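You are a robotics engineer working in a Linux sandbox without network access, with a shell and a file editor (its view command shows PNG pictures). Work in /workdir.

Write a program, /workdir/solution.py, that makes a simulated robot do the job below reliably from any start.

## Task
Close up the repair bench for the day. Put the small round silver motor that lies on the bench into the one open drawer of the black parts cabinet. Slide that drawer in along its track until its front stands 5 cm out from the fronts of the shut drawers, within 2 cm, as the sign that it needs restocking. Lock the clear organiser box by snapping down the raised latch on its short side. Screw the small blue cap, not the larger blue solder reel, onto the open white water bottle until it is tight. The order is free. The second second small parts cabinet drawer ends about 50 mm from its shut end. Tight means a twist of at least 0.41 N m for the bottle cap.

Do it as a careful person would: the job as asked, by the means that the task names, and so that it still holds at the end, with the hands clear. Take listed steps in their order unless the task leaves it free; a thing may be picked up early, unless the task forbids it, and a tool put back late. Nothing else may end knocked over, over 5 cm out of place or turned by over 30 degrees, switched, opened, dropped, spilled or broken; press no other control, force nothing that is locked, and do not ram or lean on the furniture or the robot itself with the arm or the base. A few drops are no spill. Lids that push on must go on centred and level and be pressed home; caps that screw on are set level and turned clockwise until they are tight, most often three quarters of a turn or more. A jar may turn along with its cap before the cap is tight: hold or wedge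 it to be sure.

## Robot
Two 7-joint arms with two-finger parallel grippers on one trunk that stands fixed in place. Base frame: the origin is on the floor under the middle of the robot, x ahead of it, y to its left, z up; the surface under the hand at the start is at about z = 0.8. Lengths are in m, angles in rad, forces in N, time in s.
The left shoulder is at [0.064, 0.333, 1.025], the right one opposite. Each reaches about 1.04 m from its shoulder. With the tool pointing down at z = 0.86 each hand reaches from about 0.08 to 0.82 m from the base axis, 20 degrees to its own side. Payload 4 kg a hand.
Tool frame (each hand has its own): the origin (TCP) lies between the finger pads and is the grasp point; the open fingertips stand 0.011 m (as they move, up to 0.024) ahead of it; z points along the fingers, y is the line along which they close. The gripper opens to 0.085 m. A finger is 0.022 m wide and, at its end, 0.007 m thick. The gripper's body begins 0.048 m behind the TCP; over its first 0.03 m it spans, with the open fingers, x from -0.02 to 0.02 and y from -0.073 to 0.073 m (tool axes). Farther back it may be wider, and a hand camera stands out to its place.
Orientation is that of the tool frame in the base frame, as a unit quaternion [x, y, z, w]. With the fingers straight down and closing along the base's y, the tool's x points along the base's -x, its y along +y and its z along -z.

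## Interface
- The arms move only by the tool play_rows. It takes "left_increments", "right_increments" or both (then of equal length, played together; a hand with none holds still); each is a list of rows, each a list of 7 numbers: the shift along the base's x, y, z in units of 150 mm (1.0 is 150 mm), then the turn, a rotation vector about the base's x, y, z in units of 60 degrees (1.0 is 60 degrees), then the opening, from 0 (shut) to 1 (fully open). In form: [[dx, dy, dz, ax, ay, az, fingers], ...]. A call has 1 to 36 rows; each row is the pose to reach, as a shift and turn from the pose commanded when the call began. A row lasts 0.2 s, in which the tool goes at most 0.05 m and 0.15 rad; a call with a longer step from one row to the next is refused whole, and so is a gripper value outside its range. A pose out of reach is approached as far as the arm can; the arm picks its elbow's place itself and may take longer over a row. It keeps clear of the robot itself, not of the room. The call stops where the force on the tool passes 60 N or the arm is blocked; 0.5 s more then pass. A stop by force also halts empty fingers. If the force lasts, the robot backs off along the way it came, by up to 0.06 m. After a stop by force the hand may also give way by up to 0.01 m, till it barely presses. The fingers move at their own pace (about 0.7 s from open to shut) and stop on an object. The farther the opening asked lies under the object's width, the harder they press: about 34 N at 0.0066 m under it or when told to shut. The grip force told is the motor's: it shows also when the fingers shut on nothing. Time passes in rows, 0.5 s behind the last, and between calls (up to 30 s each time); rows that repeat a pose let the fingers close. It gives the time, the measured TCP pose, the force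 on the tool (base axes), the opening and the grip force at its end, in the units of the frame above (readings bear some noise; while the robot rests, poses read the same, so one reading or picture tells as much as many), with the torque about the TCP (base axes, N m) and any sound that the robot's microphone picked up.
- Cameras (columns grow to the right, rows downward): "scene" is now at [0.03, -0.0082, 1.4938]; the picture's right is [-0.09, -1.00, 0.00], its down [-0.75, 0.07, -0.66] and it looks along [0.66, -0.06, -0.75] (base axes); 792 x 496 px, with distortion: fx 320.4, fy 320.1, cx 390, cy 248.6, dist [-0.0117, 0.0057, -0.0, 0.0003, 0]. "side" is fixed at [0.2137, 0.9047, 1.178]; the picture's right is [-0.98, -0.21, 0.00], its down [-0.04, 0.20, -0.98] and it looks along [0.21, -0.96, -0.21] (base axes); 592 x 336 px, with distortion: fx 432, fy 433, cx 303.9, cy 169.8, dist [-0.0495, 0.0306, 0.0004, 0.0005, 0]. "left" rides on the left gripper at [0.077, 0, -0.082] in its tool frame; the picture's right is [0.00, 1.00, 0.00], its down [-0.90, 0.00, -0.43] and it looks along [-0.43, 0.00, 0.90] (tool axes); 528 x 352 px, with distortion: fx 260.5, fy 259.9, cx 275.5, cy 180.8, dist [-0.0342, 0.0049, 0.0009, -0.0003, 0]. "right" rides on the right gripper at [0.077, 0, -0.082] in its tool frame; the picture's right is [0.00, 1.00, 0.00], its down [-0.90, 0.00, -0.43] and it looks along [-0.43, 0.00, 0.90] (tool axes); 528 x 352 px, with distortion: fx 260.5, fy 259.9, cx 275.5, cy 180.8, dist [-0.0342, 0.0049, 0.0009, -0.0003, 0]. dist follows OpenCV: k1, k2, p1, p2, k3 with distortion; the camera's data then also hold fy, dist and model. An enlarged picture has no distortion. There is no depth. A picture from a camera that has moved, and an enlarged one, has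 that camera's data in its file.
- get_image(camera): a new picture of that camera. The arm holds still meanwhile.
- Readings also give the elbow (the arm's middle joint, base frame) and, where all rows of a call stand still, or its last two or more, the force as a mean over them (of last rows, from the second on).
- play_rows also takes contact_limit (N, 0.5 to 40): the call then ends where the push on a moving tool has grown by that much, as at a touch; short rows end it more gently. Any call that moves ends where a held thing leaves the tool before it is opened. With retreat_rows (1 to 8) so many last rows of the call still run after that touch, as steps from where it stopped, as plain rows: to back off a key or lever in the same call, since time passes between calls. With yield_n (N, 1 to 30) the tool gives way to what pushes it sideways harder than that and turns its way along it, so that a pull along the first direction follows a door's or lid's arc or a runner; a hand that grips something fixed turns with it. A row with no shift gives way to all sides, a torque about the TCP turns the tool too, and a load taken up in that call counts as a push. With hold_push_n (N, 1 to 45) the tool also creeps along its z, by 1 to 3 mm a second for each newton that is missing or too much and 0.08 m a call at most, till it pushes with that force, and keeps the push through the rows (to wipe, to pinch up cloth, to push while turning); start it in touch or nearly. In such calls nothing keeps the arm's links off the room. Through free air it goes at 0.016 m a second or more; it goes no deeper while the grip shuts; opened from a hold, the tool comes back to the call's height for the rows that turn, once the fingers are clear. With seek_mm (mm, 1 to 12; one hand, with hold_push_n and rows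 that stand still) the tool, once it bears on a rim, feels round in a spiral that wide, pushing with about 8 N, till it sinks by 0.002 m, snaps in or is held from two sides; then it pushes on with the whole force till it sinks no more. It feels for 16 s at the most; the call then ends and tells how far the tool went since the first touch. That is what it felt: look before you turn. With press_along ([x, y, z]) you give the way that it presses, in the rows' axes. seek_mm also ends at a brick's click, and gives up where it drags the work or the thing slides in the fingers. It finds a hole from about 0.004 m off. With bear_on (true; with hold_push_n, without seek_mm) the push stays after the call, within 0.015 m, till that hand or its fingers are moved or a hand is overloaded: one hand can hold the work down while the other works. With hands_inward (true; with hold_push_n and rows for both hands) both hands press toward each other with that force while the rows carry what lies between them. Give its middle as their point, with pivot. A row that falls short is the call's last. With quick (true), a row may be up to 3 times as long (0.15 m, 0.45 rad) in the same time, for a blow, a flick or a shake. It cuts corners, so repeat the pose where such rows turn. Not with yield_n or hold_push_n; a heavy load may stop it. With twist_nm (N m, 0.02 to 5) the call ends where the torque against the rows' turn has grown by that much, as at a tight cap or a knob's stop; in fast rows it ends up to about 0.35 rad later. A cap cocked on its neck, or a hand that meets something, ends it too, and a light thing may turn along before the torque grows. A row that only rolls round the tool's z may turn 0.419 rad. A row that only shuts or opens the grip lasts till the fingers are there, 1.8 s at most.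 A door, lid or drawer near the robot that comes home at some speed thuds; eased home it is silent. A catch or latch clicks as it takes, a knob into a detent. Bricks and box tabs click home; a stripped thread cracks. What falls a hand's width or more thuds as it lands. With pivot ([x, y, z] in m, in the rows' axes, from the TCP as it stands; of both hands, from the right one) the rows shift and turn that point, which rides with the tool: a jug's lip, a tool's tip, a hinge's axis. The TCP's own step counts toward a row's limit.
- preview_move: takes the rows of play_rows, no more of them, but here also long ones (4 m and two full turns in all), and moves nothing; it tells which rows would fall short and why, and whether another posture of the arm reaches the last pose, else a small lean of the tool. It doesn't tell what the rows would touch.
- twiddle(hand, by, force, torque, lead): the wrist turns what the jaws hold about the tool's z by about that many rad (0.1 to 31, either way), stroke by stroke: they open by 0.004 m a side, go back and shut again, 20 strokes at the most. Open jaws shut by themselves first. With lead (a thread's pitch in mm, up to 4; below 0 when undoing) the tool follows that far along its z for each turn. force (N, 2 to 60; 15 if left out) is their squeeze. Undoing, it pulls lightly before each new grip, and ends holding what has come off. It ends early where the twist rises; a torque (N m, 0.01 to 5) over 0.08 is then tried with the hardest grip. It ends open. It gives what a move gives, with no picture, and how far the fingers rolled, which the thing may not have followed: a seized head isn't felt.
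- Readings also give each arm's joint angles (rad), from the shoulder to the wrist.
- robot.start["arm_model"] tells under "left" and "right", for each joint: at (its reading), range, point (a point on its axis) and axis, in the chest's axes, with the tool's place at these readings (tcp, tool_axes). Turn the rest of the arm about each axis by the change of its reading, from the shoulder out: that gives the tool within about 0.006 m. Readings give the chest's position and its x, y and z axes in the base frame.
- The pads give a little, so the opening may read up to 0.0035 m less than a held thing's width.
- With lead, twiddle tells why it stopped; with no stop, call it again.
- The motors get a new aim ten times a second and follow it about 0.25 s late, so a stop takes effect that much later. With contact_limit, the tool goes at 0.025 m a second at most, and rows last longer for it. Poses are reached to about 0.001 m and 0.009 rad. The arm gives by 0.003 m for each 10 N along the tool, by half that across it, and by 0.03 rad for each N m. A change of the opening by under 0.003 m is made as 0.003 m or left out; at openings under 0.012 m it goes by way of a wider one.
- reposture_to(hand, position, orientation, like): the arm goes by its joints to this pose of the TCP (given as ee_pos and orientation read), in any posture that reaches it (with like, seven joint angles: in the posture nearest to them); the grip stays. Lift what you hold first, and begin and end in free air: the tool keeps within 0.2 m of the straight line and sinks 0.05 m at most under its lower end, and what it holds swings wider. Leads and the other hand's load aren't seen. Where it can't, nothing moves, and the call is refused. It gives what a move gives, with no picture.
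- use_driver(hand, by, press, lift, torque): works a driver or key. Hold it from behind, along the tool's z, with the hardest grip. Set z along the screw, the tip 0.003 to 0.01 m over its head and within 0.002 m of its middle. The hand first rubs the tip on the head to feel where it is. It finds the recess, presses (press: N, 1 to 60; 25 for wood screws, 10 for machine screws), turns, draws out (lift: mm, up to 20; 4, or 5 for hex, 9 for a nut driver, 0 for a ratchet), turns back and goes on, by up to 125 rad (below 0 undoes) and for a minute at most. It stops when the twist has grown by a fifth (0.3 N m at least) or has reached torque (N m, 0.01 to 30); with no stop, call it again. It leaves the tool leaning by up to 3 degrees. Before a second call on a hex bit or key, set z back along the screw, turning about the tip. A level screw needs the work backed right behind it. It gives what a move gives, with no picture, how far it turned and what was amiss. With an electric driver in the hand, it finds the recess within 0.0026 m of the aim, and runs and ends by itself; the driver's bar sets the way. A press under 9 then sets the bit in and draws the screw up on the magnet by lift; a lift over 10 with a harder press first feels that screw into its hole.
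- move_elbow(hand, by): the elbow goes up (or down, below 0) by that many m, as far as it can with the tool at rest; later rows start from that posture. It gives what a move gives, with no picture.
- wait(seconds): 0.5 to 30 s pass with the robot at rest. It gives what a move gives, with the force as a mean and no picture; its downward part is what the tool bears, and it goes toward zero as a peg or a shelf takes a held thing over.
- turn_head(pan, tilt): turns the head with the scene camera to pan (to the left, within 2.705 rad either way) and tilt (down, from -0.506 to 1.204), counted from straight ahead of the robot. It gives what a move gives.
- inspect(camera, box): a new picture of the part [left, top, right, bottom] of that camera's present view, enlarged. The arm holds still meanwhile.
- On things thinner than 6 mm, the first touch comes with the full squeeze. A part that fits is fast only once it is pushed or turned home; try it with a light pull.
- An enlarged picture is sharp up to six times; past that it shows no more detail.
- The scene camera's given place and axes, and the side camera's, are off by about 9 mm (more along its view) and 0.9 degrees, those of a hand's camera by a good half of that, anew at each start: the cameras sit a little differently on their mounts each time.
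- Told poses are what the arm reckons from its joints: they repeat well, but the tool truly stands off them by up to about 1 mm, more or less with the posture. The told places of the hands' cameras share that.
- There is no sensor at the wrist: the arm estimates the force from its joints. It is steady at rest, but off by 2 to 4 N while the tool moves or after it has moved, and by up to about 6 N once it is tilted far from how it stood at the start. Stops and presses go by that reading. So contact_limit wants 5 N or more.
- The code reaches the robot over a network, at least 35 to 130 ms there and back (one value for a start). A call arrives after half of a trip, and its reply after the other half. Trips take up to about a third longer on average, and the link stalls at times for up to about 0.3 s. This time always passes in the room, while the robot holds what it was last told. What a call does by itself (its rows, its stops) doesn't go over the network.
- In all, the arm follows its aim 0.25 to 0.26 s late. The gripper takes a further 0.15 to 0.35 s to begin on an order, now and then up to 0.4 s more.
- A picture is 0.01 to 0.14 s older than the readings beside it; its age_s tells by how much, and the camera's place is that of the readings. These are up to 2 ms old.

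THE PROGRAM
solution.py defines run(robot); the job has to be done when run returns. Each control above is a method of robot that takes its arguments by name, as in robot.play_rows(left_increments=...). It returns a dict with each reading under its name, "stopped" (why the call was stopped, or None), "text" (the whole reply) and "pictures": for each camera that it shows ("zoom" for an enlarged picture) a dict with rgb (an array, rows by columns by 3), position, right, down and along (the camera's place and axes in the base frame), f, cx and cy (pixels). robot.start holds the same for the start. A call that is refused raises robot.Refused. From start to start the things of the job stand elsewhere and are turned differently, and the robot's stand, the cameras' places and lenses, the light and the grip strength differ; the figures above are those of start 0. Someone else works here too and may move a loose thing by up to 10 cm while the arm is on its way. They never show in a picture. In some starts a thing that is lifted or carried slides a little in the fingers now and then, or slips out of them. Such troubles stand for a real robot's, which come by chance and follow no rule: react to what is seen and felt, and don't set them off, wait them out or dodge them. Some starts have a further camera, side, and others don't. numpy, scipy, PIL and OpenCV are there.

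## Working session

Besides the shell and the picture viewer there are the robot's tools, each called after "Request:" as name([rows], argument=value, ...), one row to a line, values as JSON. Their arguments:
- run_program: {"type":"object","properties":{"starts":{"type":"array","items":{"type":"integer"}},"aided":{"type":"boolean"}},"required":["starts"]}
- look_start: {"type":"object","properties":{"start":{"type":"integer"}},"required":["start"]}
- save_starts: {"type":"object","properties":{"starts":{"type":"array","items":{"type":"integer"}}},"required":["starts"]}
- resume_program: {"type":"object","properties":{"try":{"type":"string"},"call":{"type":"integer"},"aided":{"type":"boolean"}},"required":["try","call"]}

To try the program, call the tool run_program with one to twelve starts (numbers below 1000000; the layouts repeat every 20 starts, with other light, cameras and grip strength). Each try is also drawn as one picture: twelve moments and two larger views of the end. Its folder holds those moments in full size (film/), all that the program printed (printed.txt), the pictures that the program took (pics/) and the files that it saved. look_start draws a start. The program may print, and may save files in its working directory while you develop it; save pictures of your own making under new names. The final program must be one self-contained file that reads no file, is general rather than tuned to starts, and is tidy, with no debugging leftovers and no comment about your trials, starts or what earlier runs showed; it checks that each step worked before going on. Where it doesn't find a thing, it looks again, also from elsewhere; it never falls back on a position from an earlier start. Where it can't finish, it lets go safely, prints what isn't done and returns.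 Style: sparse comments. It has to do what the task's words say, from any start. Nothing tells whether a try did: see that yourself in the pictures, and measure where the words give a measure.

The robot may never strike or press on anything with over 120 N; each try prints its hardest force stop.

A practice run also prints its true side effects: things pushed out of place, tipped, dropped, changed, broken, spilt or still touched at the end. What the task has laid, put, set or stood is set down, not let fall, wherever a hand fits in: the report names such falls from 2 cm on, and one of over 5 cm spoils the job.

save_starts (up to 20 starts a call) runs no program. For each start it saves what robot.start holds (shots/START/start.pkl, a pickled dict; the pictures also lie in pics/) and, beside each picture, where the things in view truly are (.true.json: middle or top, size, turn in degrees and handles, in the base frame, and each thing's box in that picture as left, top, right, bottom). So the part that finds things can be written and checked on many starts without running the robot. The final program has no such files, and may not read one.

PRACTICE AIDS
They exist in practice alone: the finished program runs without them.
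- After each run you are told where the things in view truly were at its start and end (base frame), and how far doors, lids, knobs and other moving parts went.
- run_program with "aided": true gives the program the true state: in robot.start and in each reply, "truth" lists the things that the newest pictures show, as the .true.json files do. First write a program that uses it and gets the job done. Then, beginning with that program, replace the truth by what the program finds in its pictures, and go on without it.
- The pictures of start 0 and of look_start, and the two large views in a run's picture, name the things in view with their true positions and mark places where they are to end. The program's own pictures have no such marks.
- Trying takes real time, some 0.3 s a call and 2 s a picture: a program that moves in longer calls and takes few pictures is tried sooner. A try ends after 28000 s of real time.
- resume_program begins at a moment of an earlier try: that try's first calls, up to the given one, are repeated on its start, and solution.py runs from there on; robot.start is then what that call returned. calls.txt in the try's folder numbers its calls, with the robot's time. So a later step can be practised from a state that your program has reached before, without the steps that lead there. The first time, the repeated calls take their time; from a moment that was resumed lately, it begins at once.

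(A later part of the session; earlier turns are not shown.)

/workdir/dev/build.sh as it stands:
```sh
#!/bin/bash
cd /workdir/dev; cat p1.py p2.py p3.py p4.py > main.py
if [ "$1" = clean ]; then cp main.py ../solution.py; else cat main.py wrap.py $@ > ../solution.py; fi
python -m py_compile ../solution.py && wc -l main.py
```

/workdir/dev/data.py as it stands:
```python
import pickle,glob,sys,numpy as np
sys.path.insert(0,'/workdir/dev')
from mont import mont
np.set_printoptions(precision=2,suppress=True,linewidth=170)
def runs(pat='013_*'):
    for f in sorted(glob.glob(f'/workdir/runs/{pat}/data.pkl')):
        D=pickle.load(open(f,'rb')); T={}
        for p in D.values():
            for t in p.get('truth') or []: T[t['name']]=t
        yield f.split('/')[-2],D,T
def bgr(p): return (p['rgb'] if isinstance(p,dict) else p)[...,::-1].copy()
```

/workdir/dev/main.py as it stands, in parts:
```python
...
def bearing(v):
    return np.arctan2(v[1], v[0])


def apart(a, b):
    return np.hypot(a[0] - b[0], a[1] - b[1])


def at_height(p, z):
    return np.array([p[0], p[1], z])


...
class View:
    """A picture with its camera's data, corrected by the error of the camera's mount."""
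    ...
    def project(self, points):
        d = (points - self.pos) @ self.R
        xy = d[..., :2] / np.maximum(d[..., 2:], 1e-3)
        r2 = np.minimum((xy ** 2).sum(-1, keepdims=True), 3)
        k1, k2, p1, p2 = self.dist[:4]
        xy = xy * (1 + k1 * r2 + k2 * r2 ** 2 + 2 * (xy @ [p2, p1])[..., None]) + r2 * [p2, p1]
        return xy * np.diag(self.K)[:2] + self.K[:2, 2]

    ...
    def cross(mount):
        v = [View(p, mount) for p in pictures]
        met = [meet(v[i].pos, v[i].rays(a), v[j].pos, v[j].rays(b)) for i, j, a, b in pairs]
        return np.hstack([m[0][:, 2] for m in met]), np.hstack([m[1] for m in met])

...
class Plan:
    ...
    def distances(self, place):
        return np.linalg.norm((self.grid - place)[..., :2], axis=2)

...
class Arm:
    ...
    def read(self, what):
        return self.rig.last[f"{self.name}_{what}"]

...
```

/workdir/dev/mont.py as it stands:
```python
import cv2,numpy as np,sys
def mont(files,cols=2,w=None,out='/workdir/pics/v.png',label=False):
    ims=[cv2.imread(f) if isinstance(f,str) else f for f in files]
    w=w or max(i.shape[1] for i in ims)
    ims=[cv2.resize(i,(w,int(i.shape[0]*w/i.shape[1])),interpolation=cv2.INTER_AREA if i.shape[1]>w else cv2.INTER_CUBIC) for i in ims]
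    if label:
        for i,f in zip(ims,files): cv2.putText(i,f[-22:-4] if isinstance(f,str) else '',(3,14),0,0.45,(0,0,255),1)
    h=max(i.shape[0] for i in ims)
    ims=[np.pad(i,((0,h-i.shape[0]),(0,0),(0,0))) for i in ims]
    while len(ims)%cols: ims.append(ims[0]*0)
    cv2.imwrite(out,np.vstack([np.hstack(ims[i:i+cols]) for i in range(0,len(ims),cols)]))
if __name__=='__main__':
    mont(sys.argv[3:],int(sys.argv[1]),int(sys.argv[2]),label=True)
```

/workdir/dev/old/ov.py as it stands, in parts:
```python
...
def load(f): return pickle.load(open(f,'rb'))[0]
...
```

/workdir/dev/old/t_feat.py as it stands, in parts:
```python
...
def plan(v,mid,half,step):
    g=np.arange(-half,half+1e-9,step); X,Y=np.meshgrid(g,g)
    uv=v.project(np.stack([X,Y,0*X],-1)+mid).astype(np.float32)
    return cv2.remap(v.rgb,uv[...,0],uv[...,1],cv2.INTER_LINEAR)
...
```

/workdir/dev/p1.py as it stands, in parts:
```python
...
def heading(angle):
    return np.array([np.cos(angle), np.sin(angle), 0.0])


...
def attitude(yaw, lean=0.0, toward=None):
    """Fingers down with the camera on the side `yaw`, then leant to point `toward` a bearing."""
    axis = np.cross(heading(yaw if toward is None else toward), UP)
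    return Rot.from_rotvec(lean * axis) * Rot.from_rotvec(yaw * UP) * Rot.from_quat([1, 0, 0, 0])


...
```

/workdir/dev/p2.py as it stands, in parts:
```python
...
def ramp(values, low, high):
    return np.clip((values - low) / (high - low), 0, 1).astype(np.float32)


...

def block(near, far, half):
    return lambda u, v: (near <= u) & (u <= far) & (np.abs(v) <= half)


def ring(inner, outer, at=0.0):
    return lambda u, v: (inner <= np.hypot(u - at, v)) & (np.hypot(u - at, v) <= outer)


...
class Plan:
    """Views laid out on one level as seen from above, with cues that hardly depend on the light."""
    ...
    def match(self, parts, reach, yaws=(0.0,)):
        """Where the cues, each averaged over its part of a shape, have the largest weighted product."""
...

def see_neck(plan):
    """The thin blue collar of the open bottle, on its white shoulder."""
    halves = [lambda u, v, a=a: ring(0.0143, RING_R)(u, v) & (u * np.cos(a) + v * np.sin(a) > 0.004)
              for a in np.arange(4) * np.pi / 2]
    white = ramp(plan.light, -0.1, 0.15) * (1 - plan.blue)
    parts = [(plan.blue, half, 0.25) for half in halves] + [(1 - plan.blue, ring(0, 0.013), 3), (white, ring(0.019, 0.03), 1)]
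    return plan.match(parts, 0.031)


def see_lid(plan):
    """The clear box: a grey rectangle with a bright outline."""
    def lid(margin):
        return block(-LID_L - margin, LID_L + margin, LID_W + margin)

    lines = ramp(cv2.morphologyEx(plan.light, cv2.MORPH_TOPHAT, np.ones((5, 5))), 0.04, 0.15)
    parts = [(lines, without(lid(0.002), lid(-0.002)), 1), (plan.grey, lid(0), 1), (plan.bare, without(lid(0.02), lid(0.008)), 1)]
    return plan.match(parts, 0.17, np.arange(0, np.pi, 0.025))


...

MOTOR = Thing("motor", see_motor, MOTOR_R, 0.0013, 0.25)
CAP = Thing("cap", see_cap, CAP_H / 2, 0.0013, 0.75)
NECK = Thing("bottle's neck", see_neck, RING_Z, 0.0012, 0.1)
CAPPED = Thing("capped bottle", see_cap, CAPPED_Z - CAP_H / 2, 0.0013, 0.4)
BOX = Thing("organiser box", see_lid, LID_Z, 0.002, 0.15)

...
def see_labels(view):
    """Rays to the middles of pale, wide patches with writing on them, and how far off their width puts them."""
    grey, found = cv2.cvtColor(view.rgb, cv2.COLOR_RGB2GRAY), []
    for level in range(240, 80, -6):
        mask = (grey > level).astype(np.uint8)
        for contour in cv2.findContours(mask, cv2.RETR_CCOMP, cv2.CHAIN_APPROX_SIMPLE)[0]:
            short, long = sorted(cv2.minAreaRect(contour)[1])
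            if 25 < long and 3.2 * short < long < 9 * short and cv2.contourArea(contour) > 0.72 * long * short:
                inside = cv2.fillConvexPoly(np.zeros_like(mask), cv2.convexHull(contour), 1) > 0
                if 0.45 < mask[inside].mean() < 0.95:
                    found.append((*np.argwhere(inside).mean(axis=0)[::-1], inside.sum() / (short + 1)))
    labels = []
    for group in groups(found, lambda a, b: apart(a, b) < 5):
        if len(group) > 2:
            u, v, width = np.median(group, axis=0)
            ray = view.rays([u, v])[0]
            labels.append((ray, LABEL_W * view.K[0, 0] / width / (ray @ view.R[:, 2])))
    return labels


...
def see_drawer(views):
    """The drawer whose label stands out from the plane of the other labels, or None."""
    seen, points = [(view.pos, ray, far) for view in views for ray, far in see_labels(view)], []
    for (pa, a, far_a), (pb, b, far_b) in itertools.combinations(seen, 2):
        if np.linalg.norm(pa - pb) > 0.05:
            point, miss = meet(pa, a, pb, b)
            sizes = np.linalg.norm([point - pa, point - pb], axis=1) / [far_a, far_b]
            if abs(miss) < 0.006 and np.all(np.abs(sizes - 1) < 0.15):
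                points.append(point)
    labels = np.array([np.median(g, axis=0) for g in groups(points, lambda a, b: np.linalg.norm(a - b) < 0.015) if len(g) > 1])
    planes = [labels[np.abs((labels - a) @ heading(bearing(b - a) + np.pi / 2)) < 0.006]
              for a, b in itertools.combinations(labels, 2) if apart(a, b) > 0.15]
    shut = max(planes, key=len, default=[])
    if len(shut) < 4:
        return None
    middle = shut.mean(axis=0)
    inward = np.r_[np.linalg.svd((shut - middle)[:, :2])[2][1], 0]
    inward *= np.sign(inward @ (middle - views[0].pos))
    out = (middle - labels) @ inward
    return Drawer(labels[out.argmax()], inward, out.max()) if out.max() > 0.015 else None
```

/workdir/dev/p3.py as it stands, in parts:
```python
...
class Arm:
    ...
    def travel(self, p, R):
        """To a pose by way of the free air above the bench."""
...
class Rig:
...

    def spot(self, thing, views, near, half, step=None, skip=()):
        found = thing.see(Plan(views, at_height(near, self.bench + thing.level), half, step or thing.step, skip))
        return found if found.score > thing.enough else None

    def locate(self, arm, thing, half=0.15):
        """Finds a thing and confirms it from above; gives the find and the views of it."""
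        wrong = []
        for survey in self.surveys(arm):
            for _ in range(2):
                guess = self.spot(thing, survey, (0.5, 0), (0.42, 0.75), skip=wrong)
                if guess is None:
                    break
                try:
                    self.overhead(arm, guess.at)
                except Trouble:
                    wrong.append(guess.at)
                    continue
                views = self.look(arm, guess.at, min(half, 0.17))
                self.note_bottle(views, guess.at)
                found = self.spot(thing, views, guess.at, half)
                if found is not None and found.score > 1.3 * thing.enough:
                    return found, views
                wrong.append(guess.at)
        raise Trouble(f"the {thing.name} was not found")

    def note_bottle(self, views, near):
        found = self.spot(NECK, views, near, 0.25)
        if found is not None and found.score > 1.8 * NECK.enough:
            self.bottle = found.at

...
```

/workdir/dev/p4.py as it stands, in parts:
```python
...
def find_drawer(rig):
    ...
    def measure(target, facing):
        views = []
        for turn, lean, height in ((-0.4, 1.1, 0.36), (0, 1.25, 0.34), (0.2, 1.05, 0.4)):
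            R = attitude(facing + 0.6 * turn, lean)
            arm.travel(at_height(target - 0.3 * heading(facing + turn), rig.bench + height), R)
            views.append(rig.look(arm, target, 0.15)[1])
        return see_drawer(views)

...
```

View /workdir/pics/v.png

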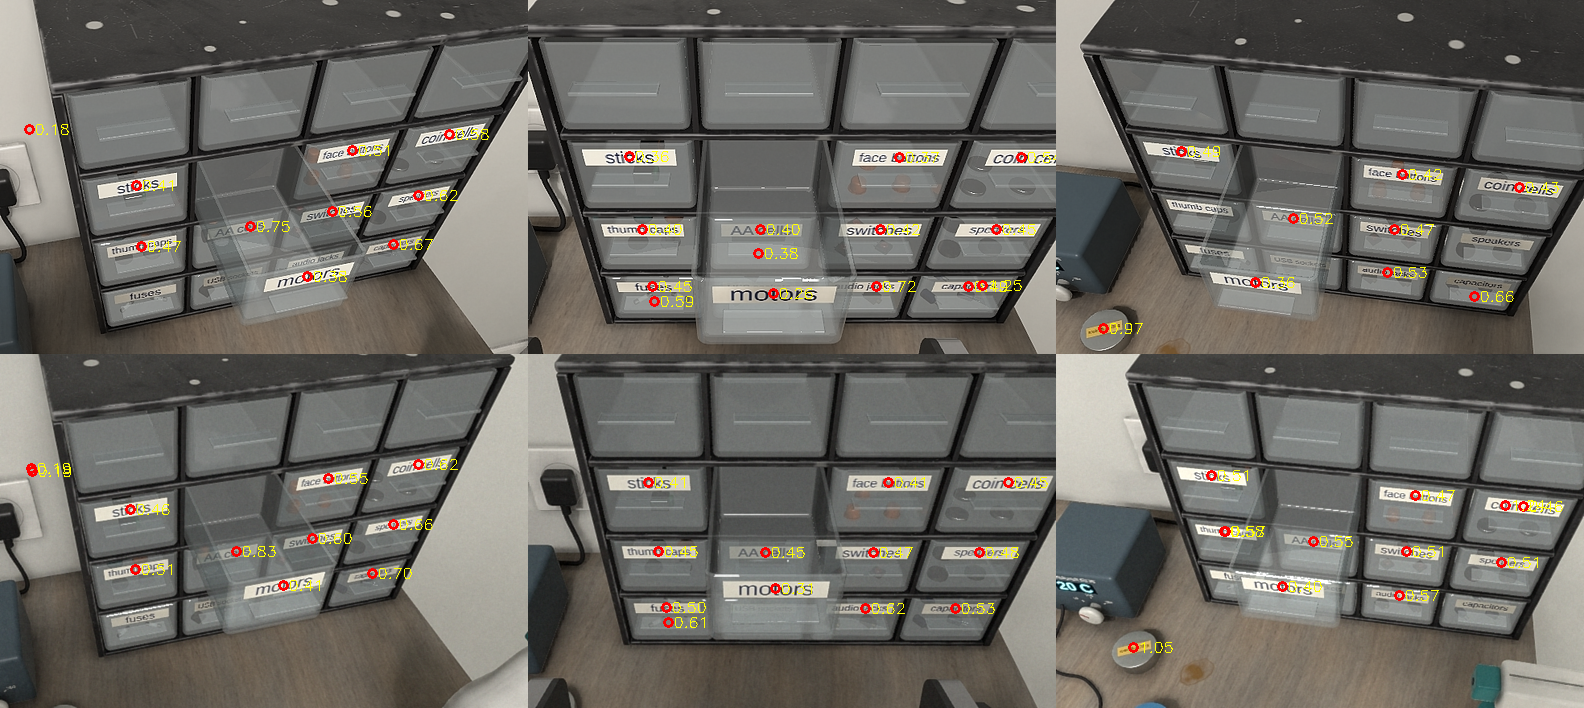

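```bash
cd /workdir/dev; python - <<'E'
s=open('p2.py').read()
s=s.replace("""                    found.append((*np.argwhere(inside).mean(axis=0)[::-1], inside.sum() / (short + 1)))
""","""                    pixels = np.argwhere(inside)[:, ::-1]
                    found.append((*pixels.mean(axis=0), np.sqrt(12 * np.linalg.eigvalsh(np.cov(pixels.T))[1])))
""")
s=s.replace("range(240, 80, -6)","range(240, 80, -5)")
s=s.replace("np.all(np.abs(sizes - 1) < 0.15):","np.all(np.abs(sizes - 1) < 0.18):")
open('p2.py','w').write(s)
E
./build.sh; cat > t_cab3.py <<'E'
from data import *
from main import *
C=pickle.load(open('cal.pkl','rb')); ims=[]
for n,D,T in runs():
    vs=[View(D['cab%dz'%i],C[n,'right'][0]) for i in range(3)]
    d=see_drawer(vs); c=np.array(T['second second small parts cabinet drawer']['centre'])
    labs=[c+[-0.075,0,0.029]]+[c+[0.05,y,z] for y in(0.097,-0.097,-0.194) for z in(0.029,-0.044)]
    print(n,(d.label-c)*1e3,np.degrees(bearing(d.inward)),'%.4f'%d.out,*[np.array([np.linalg.norm(lab-v.pos)/f for v in vs for r,f in see_labels(v) if np.linalg.norm(np.cross(r,lab-v.pos))<0.007]) for lab in labs[:5]])
E
python t_cab3.py
```

```text
889 main.py
013_start20 [-75.53  -0.37  29.33] 0.4858814633089109 0.1247 [0.99 1.04 1.02] [1.03 1.04 1.01] [1.03 1.04 0.92 1.01] [0.98 1.05 1.05] [0.98 1.01 1.05]
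013_start22 [-74.68  -0.72  28.88] -0.11639024108282892 0.1245 [1.01 1.03 1.01] [1.05 1.05 1.01] [1.05 0.93 1.  ] [0.99 1.04 1.03] [0.99 1.04 1.03]
013_start23 [-75.16   1.53  28.83] 0.08734125831244491 0.1244 [0.99 1.04 1.02] [1.03 1.05 1.01] [1.03 1.04 1.01] [0.98 1.04 1.04] [0.99 0.99 1.04]
013_start25 [-74.97   1.34  29.25] 0.12876590885681183 0.1251 [0.99 1.04 1.02] [1.03 1.04 1.02] [1.04 1.04 1.01] [0.98 1.04 1.05] [0.99 0.99 1.04]
013_start27 [-73.05  -1.06  27.23] -0.004358950490610494 0.1246 [0.99 1.03 1.01] [1.03 1.03 1.01] [1.03 1.02 0.77 0.99] [0.98 1.03 1.04] [0.99 1.04]
013_start29 [-75.92   1.02  29.68] 0.26095488848369763 0.1250 [0.99 1.05 1.02] [1.03 1.05 1.01] [1.03 1.05 1.  ] [0.97 1.05 1.04] [0.97 1.01 1.05]
013_start31 [-76.42   0.22  30.44] 0.10906623619639078 0.1236 [0.98 1.04 1.02] [1.01 1.03 1.02] [1.01 1.03 1.  ] [0.97 1.04 1.05] [0.97 1.04 1.05]
013_start34 [-70.99   0.44  25.24] 0.5473810526393929 0.1268 [0.98 1.03 1.01] [1.02 1.04 1.01] [1.02 1.04 0.99] [0.97 1.04 1.04] [0.98 1.01 1.04]
013_start39 [-73.1    1.36  28.45] 0.3123863740599687 0.1261 [1.   1.03 1.02] [1.03 1.04 1.01] [1.04 1.04 0.99 1.  ] [0.98 1.04 1.04] [0.98 1.02 1.04]
```

Request:
run_program(starts=[20], aided=true)

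```text
start 20: the program crashed; ended at 467 s after 332 calls; force stops 0; side effects: none; picture: runs/014_start20/film.png
truly, at the start (base frame, m): rumble motor middle [0.375, 0.052, 0.81], turned -94.0 degrees; second second small parts cabinet drawer inside top [0.787, -0.282, 0.958], turned -90.0 degrees; second second small parts cabinet drawer middle [0.785, -0.282, 0.975], slid to 0.1248 (shut 0.0, open 0.125); organiser latch middle [0.597, 0.315, 0.845], turned to 80.0 degrees (shut 0.0, open 80.0); water bottle middle [0.442, 0.17, 0.914], turned -103.0 degrees; bottle cap middle [0.32, -0.04, 0.808], turned -90.0 degrees; spray bottle trigger middle [0.615, -0.438, 1.025], turned to -0.0 degrees (shut 0.0, open 20.0); circuit board middle [0.53, -0.09, 0.809], turned -90.0 degrees; rear cover middle [0.53, -0.23, 0.808], turned -101.0 degrees
truly, at the end (base frame, m): rumble motor middle [0.375, 0.052, 0.81], turned -94.0 degrees; second second small parts cabinet drawer inside top [0.787, -0.282, 0.958], turned -90.0 degrees; second second small parts cabinet drawer middle [0.785, -0.282, 0.975], slid to 0.1248 (shut 0.0, open 0.125); organiser latch middle [0.597, 0.326, 0.833], turned to -0.0 degrees (shut 0.0, open 80.0); water bottle middle [0.442, 0.17, 0.914], turned -103.0 degrees; spray bottle trigger middle [0.615, -0.438, 1.025], turned to -0.0 degrees (shut 0.0, open 20.0); spray bottle middle [0.615, -0.475, 0.935], turned -90.0 degrees; repair ticket middle [0.5, -0.48, 0.8], turned -90.0 degrees; tested stamp middle [0.5, -0.385, 0.838], turned 0.0 degrees; bottle cap middle [0.32, -0.04, 0.808], turned -90.0 degrees; rear cover middle [0.53, -0.23, 0.808], turned -101.0 degrees; circuit board middle [0.53,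 -0.09, 0.809], turned -90.0 degrees
truly, parts that move: second second small parts cabinet drawer slides from 0 (shut) to 125 (open) mm: 124.8 at the start, 124.8 to 124.8 on the way, 124.8 at the end; organiser latch turns from 0 (shut) to 80 (open) degrees: 80 at the start, -0 to 80 on the way, -0 at the end; spray bottle trigger turns from 0 (shut) to 20 (open) degrees: -0 at the start, -0 to -0 on the way, -0 at the end; organiser lid turns from 0 (shut) to 185 (open) degrees: -0 at the start, -0 to -0 on the way, -0 at the end; top second small parts cabinet drawer slides from 0 (shut) to 125 (open) mm: 0 at the start, 0 to 0 on the way, 0 at the end
[0.3596 0.1296 1.0108] yaw 0.00
   spot bottle's neck 0.09 [0.4408 0.17   1.0108] yaw 0.00 NO
   spot bottle's neck 0.09 [0.4412 0.1704 1.0108] yaw 0.00 NO
   spot bottle's neck 0.04 [ 0.3884 -0.0564  1.0108] yaw 0.00 NO
   spot bottle's neck 0.05 [ 0.4808 -0.042   1.0108] yaw 0.00 NO
   spot bottle's neck 0.04 [0.4856 0.0864 1.0108] yaw 0.00 NO
   spot bottle's neck 0.06 [0.542  0.0672 1.0108] yaw 0.00 NO
   spot bottle's neck 0.06 [ 0.548  -0.0636  1.0108] yaw 0.00 NO
   spot bottle's neck 0.04 [ 0.458  -0.1464  1.0108] yaw 0.00 NO
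TROUBLE the bottle's neck was not found ['start_cap:799', 'centre_on_neck:768', 'locate:595']
STEP start_cap t=416
   spot bottle's neck 0.31 [0.434  0.174  1.0108] yaw 0.00
   spot bottle's neck 0.03 [0.4936 0.0344 1.0108] yaw 0.00 NO
   spot bottle's neck 0.00 [0.3512 0.054  1.0108] yaw 0.00 NO
   spot bottle's neck 0.10 [0.3596 0.1296 1.0108] yaw 0.00
   spot bottle's neck 0.08 [0.442  0.1712 1.0108] yaw 0.00 NO
   spot bottle's neck 0.09 [0.4412 0.1704 1.0108] yaw 0.00 NO
   spot bottle's neck 0.04 [ 0.3752 -0.0816  1.0108] yaw 0.00 NO
   spot bottle's neck 0.05 [ 0.4796 -0.0408  1.0108] yaw 0.00 NO
   spot bottle's neck 0.05 [0.4856 0.0876 1.0108] yaw 0.00 NO
   spot bottle's neck 0.05 [0.542  0.0672 1.0108] yaw 0.00 NO
   spot bottle's neck 0.04 [ 0.5492 -0.0672  1.0108] yaw 0.00 NO
   spot bottle's neck 0.05 [ 0.4628 -0.132   1.0108] yaw 0.00 NO
TROUBLE the bottle's neck was not found ['start_cap:799', 'centre_on_neck:768', 'locate:595']
Not done: start_cap: the bottle's neck was not found
STEP tighten_cap t=467
Traceback (most recent call last):
  File "solution.py", line 885, in run
    trouble = attempt(rig, step, 2)
  File "solution.py", line 938, in attempt
    return _attempt(rig, logged, tries)
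  File "solution.py", line 873, in attempt
    step(rig)
    ~~~~^^^^^
  File "solution.py", line 934, in logged
    try: return step(rig)
                ~~~~^^^^^
  File "solution.py", line 846, in tighten_cap
    hold_bottle(rig)
    ~~~~~~~~~~~^^^^^
  File "solution.py", line 822, in hold_bottle
    hold = at_height(rig.bottle, rig.bench + SHOULDER_Z)
  File "solution.py", line 50, in at_height
    return np.array([p[0], p[1], z])
                     ~^^^
TypeError: 'NoneType' object is not subscriptable
```

```bash
cd /workdir; grep -v "NO$" runs/014_start20/printed.txt | cut -c1-220 | head -70; ls runs/014_start20/pics | head -40 | tr '\n' ' '; ls runs/014_start20/pics | wc -l; head -5 runs/014_start20/calls.txt | cut -c1-200
```

```text
STEP get_ready t=0
   calibrate [-0.0043 -0.0027  0.0087 -0.0015  0.0052  0.0054] 0.8003
   calibrate [ 0.0001  0.0009  0.0029 -0.0072 -0.0016  0.0006] 0.8002
   spot bottle's neck 0.31 [0.434  0.174  1.0103] yaw 0.00
TROUBLE the bottle's neck was not found ['get_ready:648', 'locate:595']
STEP get_ready t=141
   calibrate [-0.0041 -0.0027  0.0084 -0.002   0.0053  0.0079] 0.8007
   calibrate [ 0.0006  0.0014  0.0035 -0.0063 -0.0019  0.0046] 0.8008
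   spot bottle's neck 0.32 [0.434  0.174  1.0108] yaw 0.00
   spot bottle's neck 0.10 [0.3596 0.1296 1.0108] yaw 0.00
TROUBLE the bottle's neck was not found ['get_ready:648', 'locate:595']
Not done: get_ready: the bottle's neck was not found
STEP lock_box t=278
   spot organiser box 0.45 [0.566  0.446  0.8468] yaw 1.60
   spot organiser box 0.40 [0.586  0.452  0.8468] yaw 1.58
   see_latch 0.27 [0.5655 0.563  0.8468]
   see_latch 0.88 [0.596  0.3285 0.8468]
   roomiest [0.5961 0.3055 0.8468] z [ 0.  0. -1.] x [-0.0042  1.      0.    ] gap inf
   see_latch 0.91 [0.597  0.328  0.8468]
   t=309 play_ l {'contact_limit': 15} p=[0.5971 0.3047 0.8464] w=0.0 F=[0.1, -0.1, 1.9] Tz=-0.04 q7=-1.628 click 
   spot organiser box 0.42 [0.586  0.452  0.8468] yaw 1.58
   see_latch 0.53 [0.5955 0.34   0.8468]
STEP store_motor t=321
   see_cabinet [ 0.8148 -0.353   0.9479]
TROUBLE a place is out of the right arm's reach ['store_motor:725', 'find_drawer:703', 'measure:691', 'travel:467']
STEP store_motor t=342
   see_cabinet [ 0.8148 -0.353   0.9479]
TROUBLE a place is out of the right arm's reach ['store_motor:725', 'find_drawer:703', 'measure:691', 'travel:467']
Not done: store_motor: a place is out of the right arm's reach
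STEP set_drawer t=349
   see_cabinet [ 0.8148 -0.353   0.9479]
TROUBLE a place is out of the right arm's reach ['set_drawer:744', 'find_drawer:703', 'measure:691', 'travel:467']
STEP set_drawer t=356
   see_cabinet [ 0.8148 -0.353   0.9479]
TROUBLE a place is out of the right arm's reach ['set_drawer:744', 'find_drawer:703', 'measure:691', 'travel:467']
Not done: set_drawer: a place is out of the right arm's reach
STEP start_cap t=363
   spot bottle's neck 0.31 [0.434  0.174  1.0108] yaw 0.00
   spot bottle's neck 0.10 [0.3596 0.1296 1.0108] yaw 0.00
TROUBLE the bottle's neck was not found ['start_cap:799', 'centre_on_neck:768', 'locate:595']
STEP start_cap t=416
   spot bottle's neck 0.31 [0.434  0.174  1.0108] yaw 0.00
   spot bottle's neck 0.10 [0.3596 0.1296 1.0108] yaw 0.00
TROUBLE the bottle's neck was not found ['start_cap:799', 'centre_on_neck:768', 'locate:595']
Not done: start_cap: the bottle's neck was not found
STEP tighten_cap t=467
Traceback (most recent call last):
  File "solution.py", line 885, in run
    trouble = attempt(rig, step, 2)
  File "solution.py", line 938, in attempt
    return _attempt(rig, logged, tries)
  File "solution.py", line 873, in attempt
    step(rig)
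    ~~~~^^^^^
  File "solution.py", line 934, in logged
    try: return step(rig)
                ~~~~^^^^^
  File "solution.py", line 846, in tighten_cap
    hold_bottle(rig)
    ~~~~~~~~~~~^^^^^
  File "solution.py", line 822, in hold_bottle
    hold = at_height(rig.bottle, rig.bench + SHOULDER_Z)
  File "solution.py", line 50, in at_height
    return np.array([p[0], p[1], z])
                     ~^^^
TypeError: 'NoneType' object is not subscriptable
000_left.json 000_left.png 000_right.json 000_right.png 000_scene.json 000_scene.png 000_side.json 000_side.png 007_left.json 007_left.png 011_left.json 011_left.png 015_left.json 015_left.png 019_left.json 019_left.png 022_left.json 022_left.png 029_right.json 029_right.png 033_right.json 033_right.png 037_right.json 037_right.png 041_right.json 041_right.png 044_right.json 044_right.png 051_scene.json 051_scene.png 052_zoom.json 052_zoom.png 053_zoom.json 053_zoom.png 054_zoom.json 054_zoom.png 055_zoom.json 055_zoom.png 056_zoom.json 056_zoom.png 384
1 8.2 s reposture_to
2 9.2 s play_rows
3 13.1 s reposture_to
4 14.1 s play_rows
5 14.2 s get_image
```

```bash
cd /workdir; ls runs/014_start20/pics/*.png | sed -n 25,30p; cat runs/014_start20/pics/056_zoom.json | tr -d ' \n' | cut -c1-500; echo; cat >> dev/data.py <<'E'
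import json,cv2,os
def pic(run,num,mount=np.zeros(6)):
    from main import View
    f=[g for g in glob.glob(f'/workdir/runs/{run}/pics/{num:03d}_*.png')][0]
    d=json.load(open(f[:-4]+'.json')); d=d.get('camera_data',d); d['rgb']=cv2.imread(f)[...,::-1]
    for k in ('position','right','down','along'): d[k]=np.array(d[k])
    return View(d,np.array(mount))
E
python dev/mont.py 2 528 $(ls runs/014_start20/pics/*.png | sed -n 25,26p)
```

```text
runs/014_start20/pics/064_left.png
runs/014_start20/pics/065_zoom.png
runs/014_start20/pics/069_left.png
runs/014_start20/pics/070_zoom.png
runs/014_start20/pics/071_zoom.png
runs/014_start20/pics/072_zoom.png
{"position":[0.0307,-0.0001,1.4942],"right":[-0.0013,-1.0,0.0],"down":[-0.7504,0.001,-0.661],"along":[0.661,-0.0008,-0.7504],"f":901.7,"cx":381.0,"cy":251.9,"age_s":0.083}
```

View /workdir/pics/v.png

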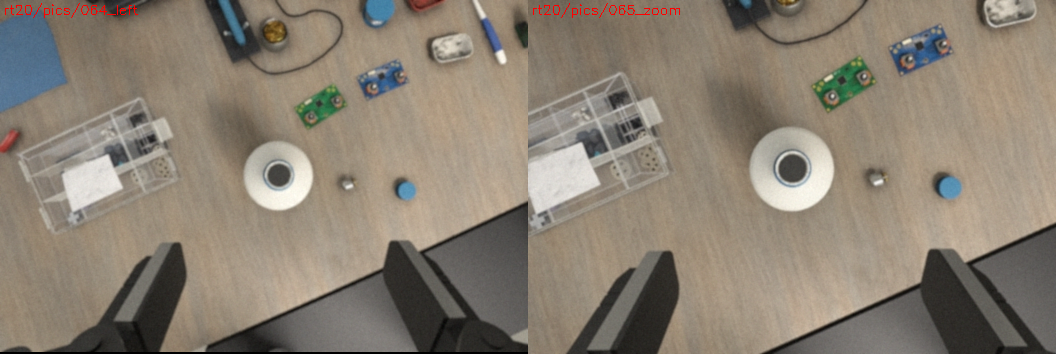

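```bash
cd /workdir/dev; python - <<'E'
s=open('p2.py').read()
i=s.index("def see_neck");j=s.index("def see_lid")
s=s[:i]+'''def see_neck(plan):
    """The open bottle: a thin blue collar on a white shoulder, round a darker mouth."""
    collar = ramp(thin_lines(-plan.warmth), 0.06, 0.25)
    halves = [lambda u, v, a=a: ring(0.015, 0.0175)(u, v) & (u * np.cos(a) + v * np.sin(a) > 0.004)
              for a in np.arange(4) * np.pi / 2]
    white = ramp(plan.light, -0.1, 0.15) * (1 - plan.blue) * (1 - collar)
    parts = [(collar, half, 0.25) for half in halves]
    return plan.match(parts + [((1 - plan.blue) * (1 - collar), ring(0, 0.012), 3), (white, ring(0.02, 0.03), 1)], 0.031)


'''+s[j:]
s=s.replace('''def block(near''','''def thin_lines(image):
    return cv2.morphologyEx(image.astype(np.float32), cv2.MORPH_TOPHAT, np.ones((5, 5)))


def block(near''')
s=s.replace("ramp(cv2.morphologyEx(plan.light, cv2.MORPH_TOPHAT, np.ones((5, 5))), 0.04, 0.15)","ramp(thin_lines(plan.light), 0.04, 0.15)")
open('p2.py','w').write(s)
E
./build.sh; cat > t_neck.py <<'E'
from data import *
from main import *
C=pickle.load(open('cal.pkl','rb'))
def test(vs,tr):
    u=vs[0].project(at_height(tr,1.01)); ins=np.all((u>30)&(u<vs[0].size-30))
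    r=see_neck(Plan(vs,np.array([0.5,0,1.01]),(0.42,0.75),0.0012)); r2=see_neck(Plan(vs,np.array([0.5,0,1.01]),(0.42,0.75),0.0012,[tr]))
    return ('%.2f%s(%.2f)'%(r.score,'' if apart(r.at,tr)<0.03 else '!',r2.score)) if ins else '-(%.2f)'%r2.score
print(test([pic('014_start20',64),pic('014_start20',65)],np.array([0.442,0.17,0])))
for n,D,T in runs():
    tr=np.array(T['water bottle']['centre']); m=C[n,'left'][0]
    print(n[-2:],test([View(D[k],np.zeros(6)) for k in ['scene']+['s%d'%i for i in range(6)]],tr),'|',*[test([View(D[k],m)],tr) for k in ('leftc0','leftc4','cap','neck')])
E
timeout 280 python -u t_neck.py
```

```text
894 main.py
0.21(0.09)
20 0.32(0.11) | 0.10(0.07) 0.20(0.10) -(0.08) 0.22(0.09)
22 0.45(0.11) | 0.45(0.12) 0.40(0.14) -(0.08) 0.20(0.08)
23 0.30(0.11) | 0.10!(0.10) 0.38(0.15) -(0.08) 0.29(0.14)
25 0.32(0.08) | 0.10(0.07) 0.17(0.04) -(0.06) 0.27(0.10)
27 0.34(0.12) | 0.09!(0.09) 0.30(0.05) -(0.07) 0.25(0.13)
29 0.33(0.10) | 0.32(0.10) -(0.05) 0.32(0.06) 0.40(0.05)
31 0.44(0.12) | 0.26(0.10) -(0.13) -(0.09) 0.39(0.14)
34 0.26(0.11) | 0.35(0.14) -(0.12) 0.30(0.09) 0.35(0.04)
39 0.22(0.12) | 0.35(0.13) -(0.12) -(0.09) 0.36(0.05)
```

```bash
cd /workdir/dev; cat > t_neck2.py <<'E'
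from data import *
from main import *
C=pickle.load(open('cal.pkl','rb'))
def variant(plan,k):
    collar = ramp(thin_lines(-plan.warmth), 0.05, 0.2)
    halves = [lambda u, v, a=a: ring(0.015, 0.0175)(u, v) & (u * np.cos(a) + v * np.sin(a) > 0.004) for a in np.arange(4) * np.pi / 2]
    plain=(1 - plan.blue) * (1 - collar)
    white = ramp(plan.light, 0.0, 0.25) * plain
    parts = [(collar, half, 0.25) for half in halves]+[(plain, ring(0, 0.012), 3)]
    if k==0: parts+=[(white, ring(0.02, 0.03), 1)]
    if k==1: parts+=[(white, ring(0.02, 0.03), 2)]
    if k==2: parts+=[(white, ring(0.02, 0.038), 1),(1-plan.bare,ring(0,0.02),2),(1-white,ring(0,0.015),0.3)]
    if k==3: parts+=[(white, ring(0.02, 0.038), 1),(plain,ring(0.02,0.03),3),(1-white,ring(0,0.015),0.3)]
    return plan.match(parts, 0.039)
S=[]
def test(vs,tr,tag):
    u=vs[0].project(at_height(tr,1.01)); ins=np.all((u>30)&(u<vs[0].size-30))
    P=Plan(vs,np.array([0.5,0,1.01]),(0.42,0.75),0.0012); al=P.allowed; near=P.distances(tr)<0.04; row=[]
    for k in range(4):
        P.allowed=al&near; a=variant(P,k).score if ins else np.nan
        P.allowed=al&~near; row.append((a,variant(P,k).score))
    S.append((tag,row))
test([pic('014_start20',64),pic('014_start20',65)],np.array([0.442,0.17,0]),'top')
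for n,D,T in runs():
    tr=np.array(T['water bottle']['centre']); m=C[n,'left'][0]
    test([View(D[k],np.zeros(6)) for k in ['scene']+['s%d'%i for i in range(6)]],tr,'scene')
    for k in ('leftc0','leftc4','neck'): test([View(D[k],m)],tr,k)
for tag in ('top','scene','leftc0','leftc4','neck'):
    A=np.array([r for t,r in S if t==tag]); print(tag,*['k%d true %.2f..%.2f false %.2f |'%(k,np.nanmin(A[:,k,0]),np.nanmedian(A[:,k,0]),A[:,k,1].max()) for k in range(4)])
E
timeout 500 python -u t_neck2.py
```

```text
top k0 true 0.31..0.31 false 0.03 | k1 true 0.30..0.30 false 0.01 | k2 true 0.28..0.28 false 0.01 | k3 true 0.29..0.29 false 0.02 |
scene k0 true 0.21..0.27 false 0.10 | k1 true 0.13..0.14 false 0.06 | k2 true 0.01..0.02 false 0.07 | k3 true 0.15..0.18 false 0.06 |
leftc0 k0 true 0.03..0.29 false 0.12 | k1 true 0.02..0.24 false 0.07 | k2 true 0.01..0.19 false 0.06 | k3 true 0.02..0.21 false 0.09 |
leftc4 k0 true 0.20..0.31 false 0.11 | k1 true 0.16..0.25 false 0.06 | k2 true 0.11..0.19 false 0.05 | k3 true 0.15..0.24 false 0.07 |
neck k0 true 0.22..0.31 false 0.12 | k1 true 0.18..0.27 false 0.06 | k2 true 0.01..0.12 false 0.03 | k3 true 0.18..0.24 false 0.07 |
```

```bash
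cd /workdir/dev; python - <<'E'
s=open('p2.py').read()
i=s.index("def see_neck");j=s.index("def see_lid")
s=s[:i]+'''def see_neck(plan):
    """The open bottle: a thin blue collar on a white shoulder, round a darker mouth."""
    collar = ramp(thin_lines(-plan.warmth), 0.05, 0.2)
    plain = (1 - plan.blue) * (1 - collar)
    white = ramp(plan.light, 0, 0.25) * plain
    halves = [lambda u, v, a=a: ring(0.015, 0.0175)(u, v) & (u * np.cos(a) + v * np.sin(a) > 0.004)
              for a in np.arange(4) * np.pi / 2]
    parts = [(plain, ring(0, 0.012), 3), (1 - white, ring(0, 0.015), 0.3), (plain, ring(0.02, 0.03), 3), (white, ring(0.02, 0.038), 1)]
    return plan.match(parts + [(collar, half, 0.25) for half in halves], 0.039)


'''+s[j:]
s=s.replace("0.0013, 0.25)","0.0013, 0.35)").replace("0.0013, 0.75)","0.0013, 0.8)").replace("0.0012, 0.1)","0.0012, 0.125)").replace("0.002, 0.15)","0.002, 0.2)")
open('p2.py','w').write(s)
s=open('p3.py').read()
s=s.replace("step=None, skip=()):\n        found = thing.see(Plan(views, at_height(near, self.bench + thing.level), half, step or thing.step, skip))\n        return found if found.score > thing.enough else None",
"step=None, skip=(), strictness=1.0):\n        found = thing.see(Plan(views, at_height(near, self.bench + thing.level), half, step or thing.step, skip))\n        return found if found.score > strictness * thing.enough else None")
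s=s.replace("(0.42, 0.75), skip=wrong)","(0.42, 0.75), skip=wrong, strictness=0.6)")
s=s.replace("if found is not None and found.score > 1.3 * thing.enough:","if found is not None:")
s=s.replace("if found is not None and found.score > 1.8 * NECK.enough:","if found is not None:")
open('p3.py','w').write(s)
s=open('p4.py').read()
s=s.replace("""        for turn, lean, height in ((-0.4, 1.1, 0.36), (0, 1.25, 0.34), (0.2, 1.05, 0.4)):
            R = attitude(facing + 0.6 * turn, lean)
            arm.travel(at_height(target - 0.3 * heading(facing + turn), rig.bench + height), R)
""","""        for turn, height in ((-0.45, 0.36), (-0.1, 0.34), (0.2, 0.4)):
            arm.travel(at_height(target - 0.28 * heading(facing + turn), rig.bench + height), attitude(facing + 0.6 * turn, 1.05))
""")
open('p4.py','w').write(s)
E
./build.sh
```

```text
894 main.py
```

Request:
run_program(starts=[20], aided=true)

```text
start 20: the program ran to its end; ended at 513 s after 316 calls; force stops 0; side effects: none; picture: runs/015_start20/film.png
truly, at the start (base frame, m): rumble motor middle [0.375, 0.052, 0.81], turned -94.0 degrees; second second small parts cabinet drawer inside top [0.787, -0.282, 0.958], turned -90.0 degrees; second second small parts cabinet drawer middle [0.785, -0.282, 0.975], slid to 0.1248 (shut 0.0, open 0.125); organiser latch middle [0.597, 0.315, 0.845], turned to 80.0 degrees (shut 0.0, open 80.0); water bottle middle [0.442, 0.17, 0.914], turned -103.0 degrees; bottle cap middle [0.32, -0.04, 0.808], turned -90.0 degrees; spray bottle trigger middle [0.615, -0.438, 1.025], turned to -0.0 degrees (shut 0.0, open 20.0); circuit board middle [0.53, -0.09, 0.809], turned -90.0 degrees; rear cover middle [0.53, -0.23, 0.808], turned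 -101.0 degrees
truly, at the end (base frame, m): rumble motor middle [0.864, -0.282, 0.968], turned -3.0 degrees; second second small parts cabinet drawer middle [0.868, -0.282, 0.975], slid to 0.0418 (shut 0.0, open 0.125); organiser latch middle [0.597, 0.326, 0.833], turned to -0.0 degrees (shut 0.0, open 80.0); water bottle middle [0.442, 0.171, 0.914], turned -103.0 degrees; spray bottle trigger middle [0.615, -0.438, 1.025], turned to -0.0 degrees (shut 0.0, open 20.0); spray bottle middle [0.615, -0.475, 0.935], turned -90.0 degrees; flex film bag middle [0.559, 0.482, 0.841], its own corners [[0.534, 0.519, 0.842], [0.538, 0.442, 0.837], [0.577, 0.452, 0.842], [0.586, 0.516, 0.841]], 100% lying open; compartment divider middle [0.54, 0.507, 0.821], turned -90.0 degrees; direction pad middle [0.527, 0.552, 0.806], turned -90.0 degrees; flex film bag middle [0.566, 0.473, 0.84], its own corners [[0.531, 0.524, 0.841], [0.534, 0.427, 0.835], [0.598, 0.424, 0.841], [0.602, 0.517, 0.837]], 100% lying open; repair ticket middle [0.5, -0.48, 0.8], turned -90.0 degrees; direction pad middle [0.544, 0.526, 0.806], turned -65.0 degrees; tested stamp middle [0.5, -0.385, 0.838], turned 0.0 degrees; organiser lid middle [0.587, 0.447, 0.849], turned to -0.0 degrees (shut 0.0, open 185.0); compartment divider middle [0.54, 0.391, 0.821], turned -90.0 degrees; boot-shaped trigger middle [0.58, 0.433, 0.824], turned -90.0 degrees
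truly, parts that move: second second small parts cabinet drawer slides from 0 (shut) to 125 (open) mm: 124.8 at the start, 41.8 to 124.8 on the way, 41.8 at the end; organiser latch turns from 0 (shut) to 80 (open) degrees: 80 at the start, -0 to 80 on the way, -0 at the end; spray bottle trigger turns from 0 (shut) to 20 (open) degrees: -0 at the start, -0 to -0 on the way, -0 at the end; organiser lid turns from 0 (shut) to 185 (open) degrees: -0 at the start, -0 to -0 on the way, -0 at the end; top second small parts cabinet drawer slides from 0 (shut) to 125 (open) mm: 0 at the start, 0 to 0 on the way, 0 at the end; top left small parts cabinet drawer slides from 0 (shut) to 125 (open) mm: 0 at the start, 0 to 0 on the way, 0 at the end; top third small parts cabinet drawer slides from 0 (shut) to 125 (open) mm: 0 at the start, 0 to 0 on the way, 0 at the end; second third small parts cabinet drawer slides from 0 (shut) to 125 (open) mm: 0 at the start, 0 to 0 on the way, 0 at the end
ottle's neck 0.18 [0.434  0.174  1.0106] yaw 0.00
   spot bottle's neck 0.26 [0.442  0.17   1.0106] yaw 0.00
   spot bottle's neck 0.26 [0.4424 0.1704 1.0106] yaw 0.00
   fit_circle [0.4425 0.171  1.0103] r=0.0167 guess [0.4424 0.1704 1.0106]
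   fit_circle [0.4426 0.171  1.0103] r=0.0167 guess [0.4425 0.171  1.0103]
   spot cap 1.00 [ 0.3205 -0.0363  0.8086] yaw 0.00
   spot bottle's neck 0.16 [0.4425 0.1709 1.0106] yaw 0.00
   spot cap 1.00 [ 0.32   -0.0394  0.8086] yaw 0.00
   roomiest [ 0.32   -0.0394  0.8269] z [ 0.  0. -1.] x [0.9995 0.0322 0.    ] gap 0.123
   fit_circle [ 0.3214 -0.0399  0.8166] r=0.0164 guess [ 0.32   -0.0394  0.8166]
   t=414 play_ l {'contact_limit': 10} p=[ 0.3208 -0.04    0.827 ] w=0.0493 F=[0.2, 0.7, 2.4] Tz=0.05 q7=-0.99  
   fit_circle [0.4424 0.1713 1.0106] r=0.0167 guess [0.4425 0.1709 1.0106]
   fit_circle [0.4428 0.172  1.0901] r=0.0161 guess [0.4425 0.1702 1.0901]
   t=430 play_ l {'contact_limit': 6} p=[0.4419 0.1712 1.045 ] w=0.0333 F=[-1.3, -0.4, 1.7] Tz=0.16 q7=-2.585  
   t=435 play_ l {'hold_push_n': 8} p=[0.4431 0.171  1.0436] w=0.0333 F=[0.5, -0.9, 8.0] Tz=0.06 q7=-0.298  
TROUBLE the left hand was stopped on its way ['start_cap:821', 'let_go:514', 'rise:466', 'move:457']
STEP start_cap t=440
   spot bottle's neck 0.18 [0.434  0.174  1.0106] yaw 0.00
   spot bottle's neck 0.01 [0.4924 0.062  1.0106] yaw 0.00 NO
   spot bottle's neck 0.01 [0.4916 0.0624 1.0106] yaw 0.00 NO
   spot bottle's neck 0.06 [ 0.6752 -0.4608  1.0106] yaw 0.00 NO
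   spot bottle's neck 0.06 [ 0.6752 -0.4608  1.0106] yaw 0.00 NO
   spot bottle's neck 0.05 [ 0.4784 -0.0132  1.0106] yaw 0.00 NO
   spot bottle's neck 0.02 [0.4844 0.1152 1.0106] yaw 0.00 NO
   spot bottle's neck 0.05 [0.5408 0.0948 1.0106] yaw 0.00 NO
   spot bottle's neck 0.07 [ 0.5408 -0.0348  1.0106] yaw 0.00 NO
   spot bottle's neck 0.04 [ 0.4568 -0.0996  1.0106] yaw 0.00 NO
TROUBLE the bottle's neck was not found ['start_cap:804', 'centre_on_neck:773', 'locate:601']
Not done: start_cap: the bottle's neck was not found
STEP tighten_cap t=481
   spot capped bottle 0.68 [0.5557 0.1185 1.0246] yaw 0.00
TROUBLE a blue edge is not the circle it should be ['tighten_cap:851', 'hold_bottle:837', 'g:917', 'fit_circle:317']
STEP tighten_cap t=496
   spot capped bottle 0.70 [0.5557 0.1185 1.0246] yaw 0.00
TROUBLE a blue edge is not the circle it should be ['tighten_cap:851', 'hold_bottle:837', 'g:917', 'fit_circle:317']
Not done: tighten_cap: a blue edge is not the circle it should be
```

```bash
cd /workdir; grep -v "NO$" runs/015_start20/printed.txt | cut -c1-200 | sed -n '14,42p'; grep -n "" runs/015_start20/calls.txt | awk '{print $1,$2,$4}' | sed 's/^[0-9]*://' | awk '$2>425 && $2<445' | tr '\n' ';'; ls runs/015_start20/pics/*.png | sed 's/.*\///' | tr '\n' ' ' | cut -c400-1500
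```

```text
   t=126 play_ l {'contact_limit': 15} p=[0.5971 0.3054 0.8466] w=0.0 F=[1.6, -0.6, 0.5] Tz=0.11 q7=-1.614 click 
   spot organiser box 0.44 [0.588  0.452  0.8466] yaw 1.58
   see_latch 0.54 [0.5965 0.3405 0.8466]
STEP store_motor t=138
   see_cabinet [ 0.8152 -0.3523  0.9474]
   see_drawer None
   see_cabinet [ 0.8153 -0.353   0.9468]
   see_drawer None
   see_cabinet None
   see_cabinet None
   see_cabinet [ 0.8211 -0.2807  0.9121]
   see_drawer Drawer(label=array([ 0.7099, -0.2829,  1.0036]), inward=array([1.    , 0.0016, 0.    ]), out=np.float64(0.12389128870765855))
   spot motor 0.64 [0.3712 0.0599 0.8106] yaw 4.68
   spot bottle's neck 0.22 [0.4428 0.1699 1.0106] yaw 0.00
   spot motor 0.67 [0.3759 0.0555 0.8106] yaw 4.68
   roomiest [0.3759 0.0555 0.8278] z [ 0.  0. -1.] x [-0.0324 -0.9995  0.    ] gap 0.035
   spot motor 0.66 [0.3737 0.0553 0.8106] yaw 4.68
   t=268 play_ r {'contact_limit': 10} p=[0.3741 0.0546 0.8278] w=0.036 F=[0.7, -0.2, -1.4] Tz=0.19 q7=-2.475  
   t=286 play_ r {'contact_limit': 6} p=[ 0.7625 -0.2819  0.9984] w=0.0203 F=[-0.1, 1.0, 0.8] Tz=0.06 q7=-0.099  stopped in row 2 (right hand): the force on the tool changed by as much as was asked; t
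STEP set_drawer t=297
   see_drawer Drawer(label=array([ 0.7104, -0.2824,  1.0038]), inward=array([1.    , 0.0032, 0.    ]), out=np.float64(0.12468880610175342))
   t=338 play_ r {'contact_limit': 25} p=[ 0.755  -0.2825  0.9985] w=0.0 F=[-1.4, 0.7, -1.0] Tz=-0.38 q7=-2.534  
   see_drawer Drawer(label=array([ 0.7931, -0.2823,  1.0037]), inward=array([ 1.    , -0.0014,  0.    ]), out=np.float64(0.04168634309874461))
STEP start_cap t=363
   spot bottle's neck 0.18 [0.434  0.174  1.0106] yaw 0.00
   spot bottle's neck 0.26 [0.442  0.17   1.0106] yaw 0.00
   spot bottle's neck 0.26 [0.4424 0.1704 1.0106] yaw 0.00
   fit_circle [0.4425 0.171  1.0103] r=0.0167 guess [0.4424 0.1704 1.0106]
   fit_circle [0.4426 0.171  1.0103] r=0.0167 guess [0.4425 0.171  1.0103]
234 426.1 play_rows;235 426.2 get_image;236 426.4 inspect;237 426.5 get_image;238 426.6 inspect;239 427.9 play_rows;240 429.5 play_rows;241 434.9 play_rows;242 437.0 play_rows;243 438.4 play_rows;244 440.2 play_rows;245 441.2 play_rows;246 444.6 reposture_to;88_left.png 089_zoom.png 096_right.png 097_zoom.png 100_right.png 101_zoom.png 105_right.png 106_zoom.png 112_scene.png 113_zoom.png 114_zoom.png 115_zoom.png 116_zoom.png 117_zoom.png 118_zoom.png 119_zoom.png 120_zoom.png 121_zoom.png 125_right.png 126_zoom.png 129_right.png 130_zoom.png 134_right.png 135_zoom.png 138_right.png 139_zoom.png 140_zoom.png 141_zoom.png 142_zoom.png 146_right.png 147_zoom.png 148_zoom.png 149_zoom.png 150_zoom.png 153_right.png 154_zoom.png 155_zoom.png 156_zoom.png 157_zoom.png 161_right.png 162_zoom.png 165_right.png 166_zoom.png 170_right.png 171_zoom.png 174_right.png 175_zoom.png 179_right.png 180_zoom.png 195_right.png 196_zoom.png 198_right.png 199_zoom.png 203_right.png 204_zoom.png 208_right.png 209_zoom.png 212_right.png 213_zoom.png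 226_right.png 227_zoom.png 230_right.png 231_zoom.png 234_right.png 235_zoom.png 241_left.png 242_zoom.png 245_left.png 246_zoom.png 251_left.png 252_zoom.png 256_left.png 257_zoom.png 260_left.png 261_zoom.png 271_left.png 272_zoom.png 273_left.png 274_zoom.png 285_left.png 286_zoom.png 291_scene.png 292_zoom.png
```

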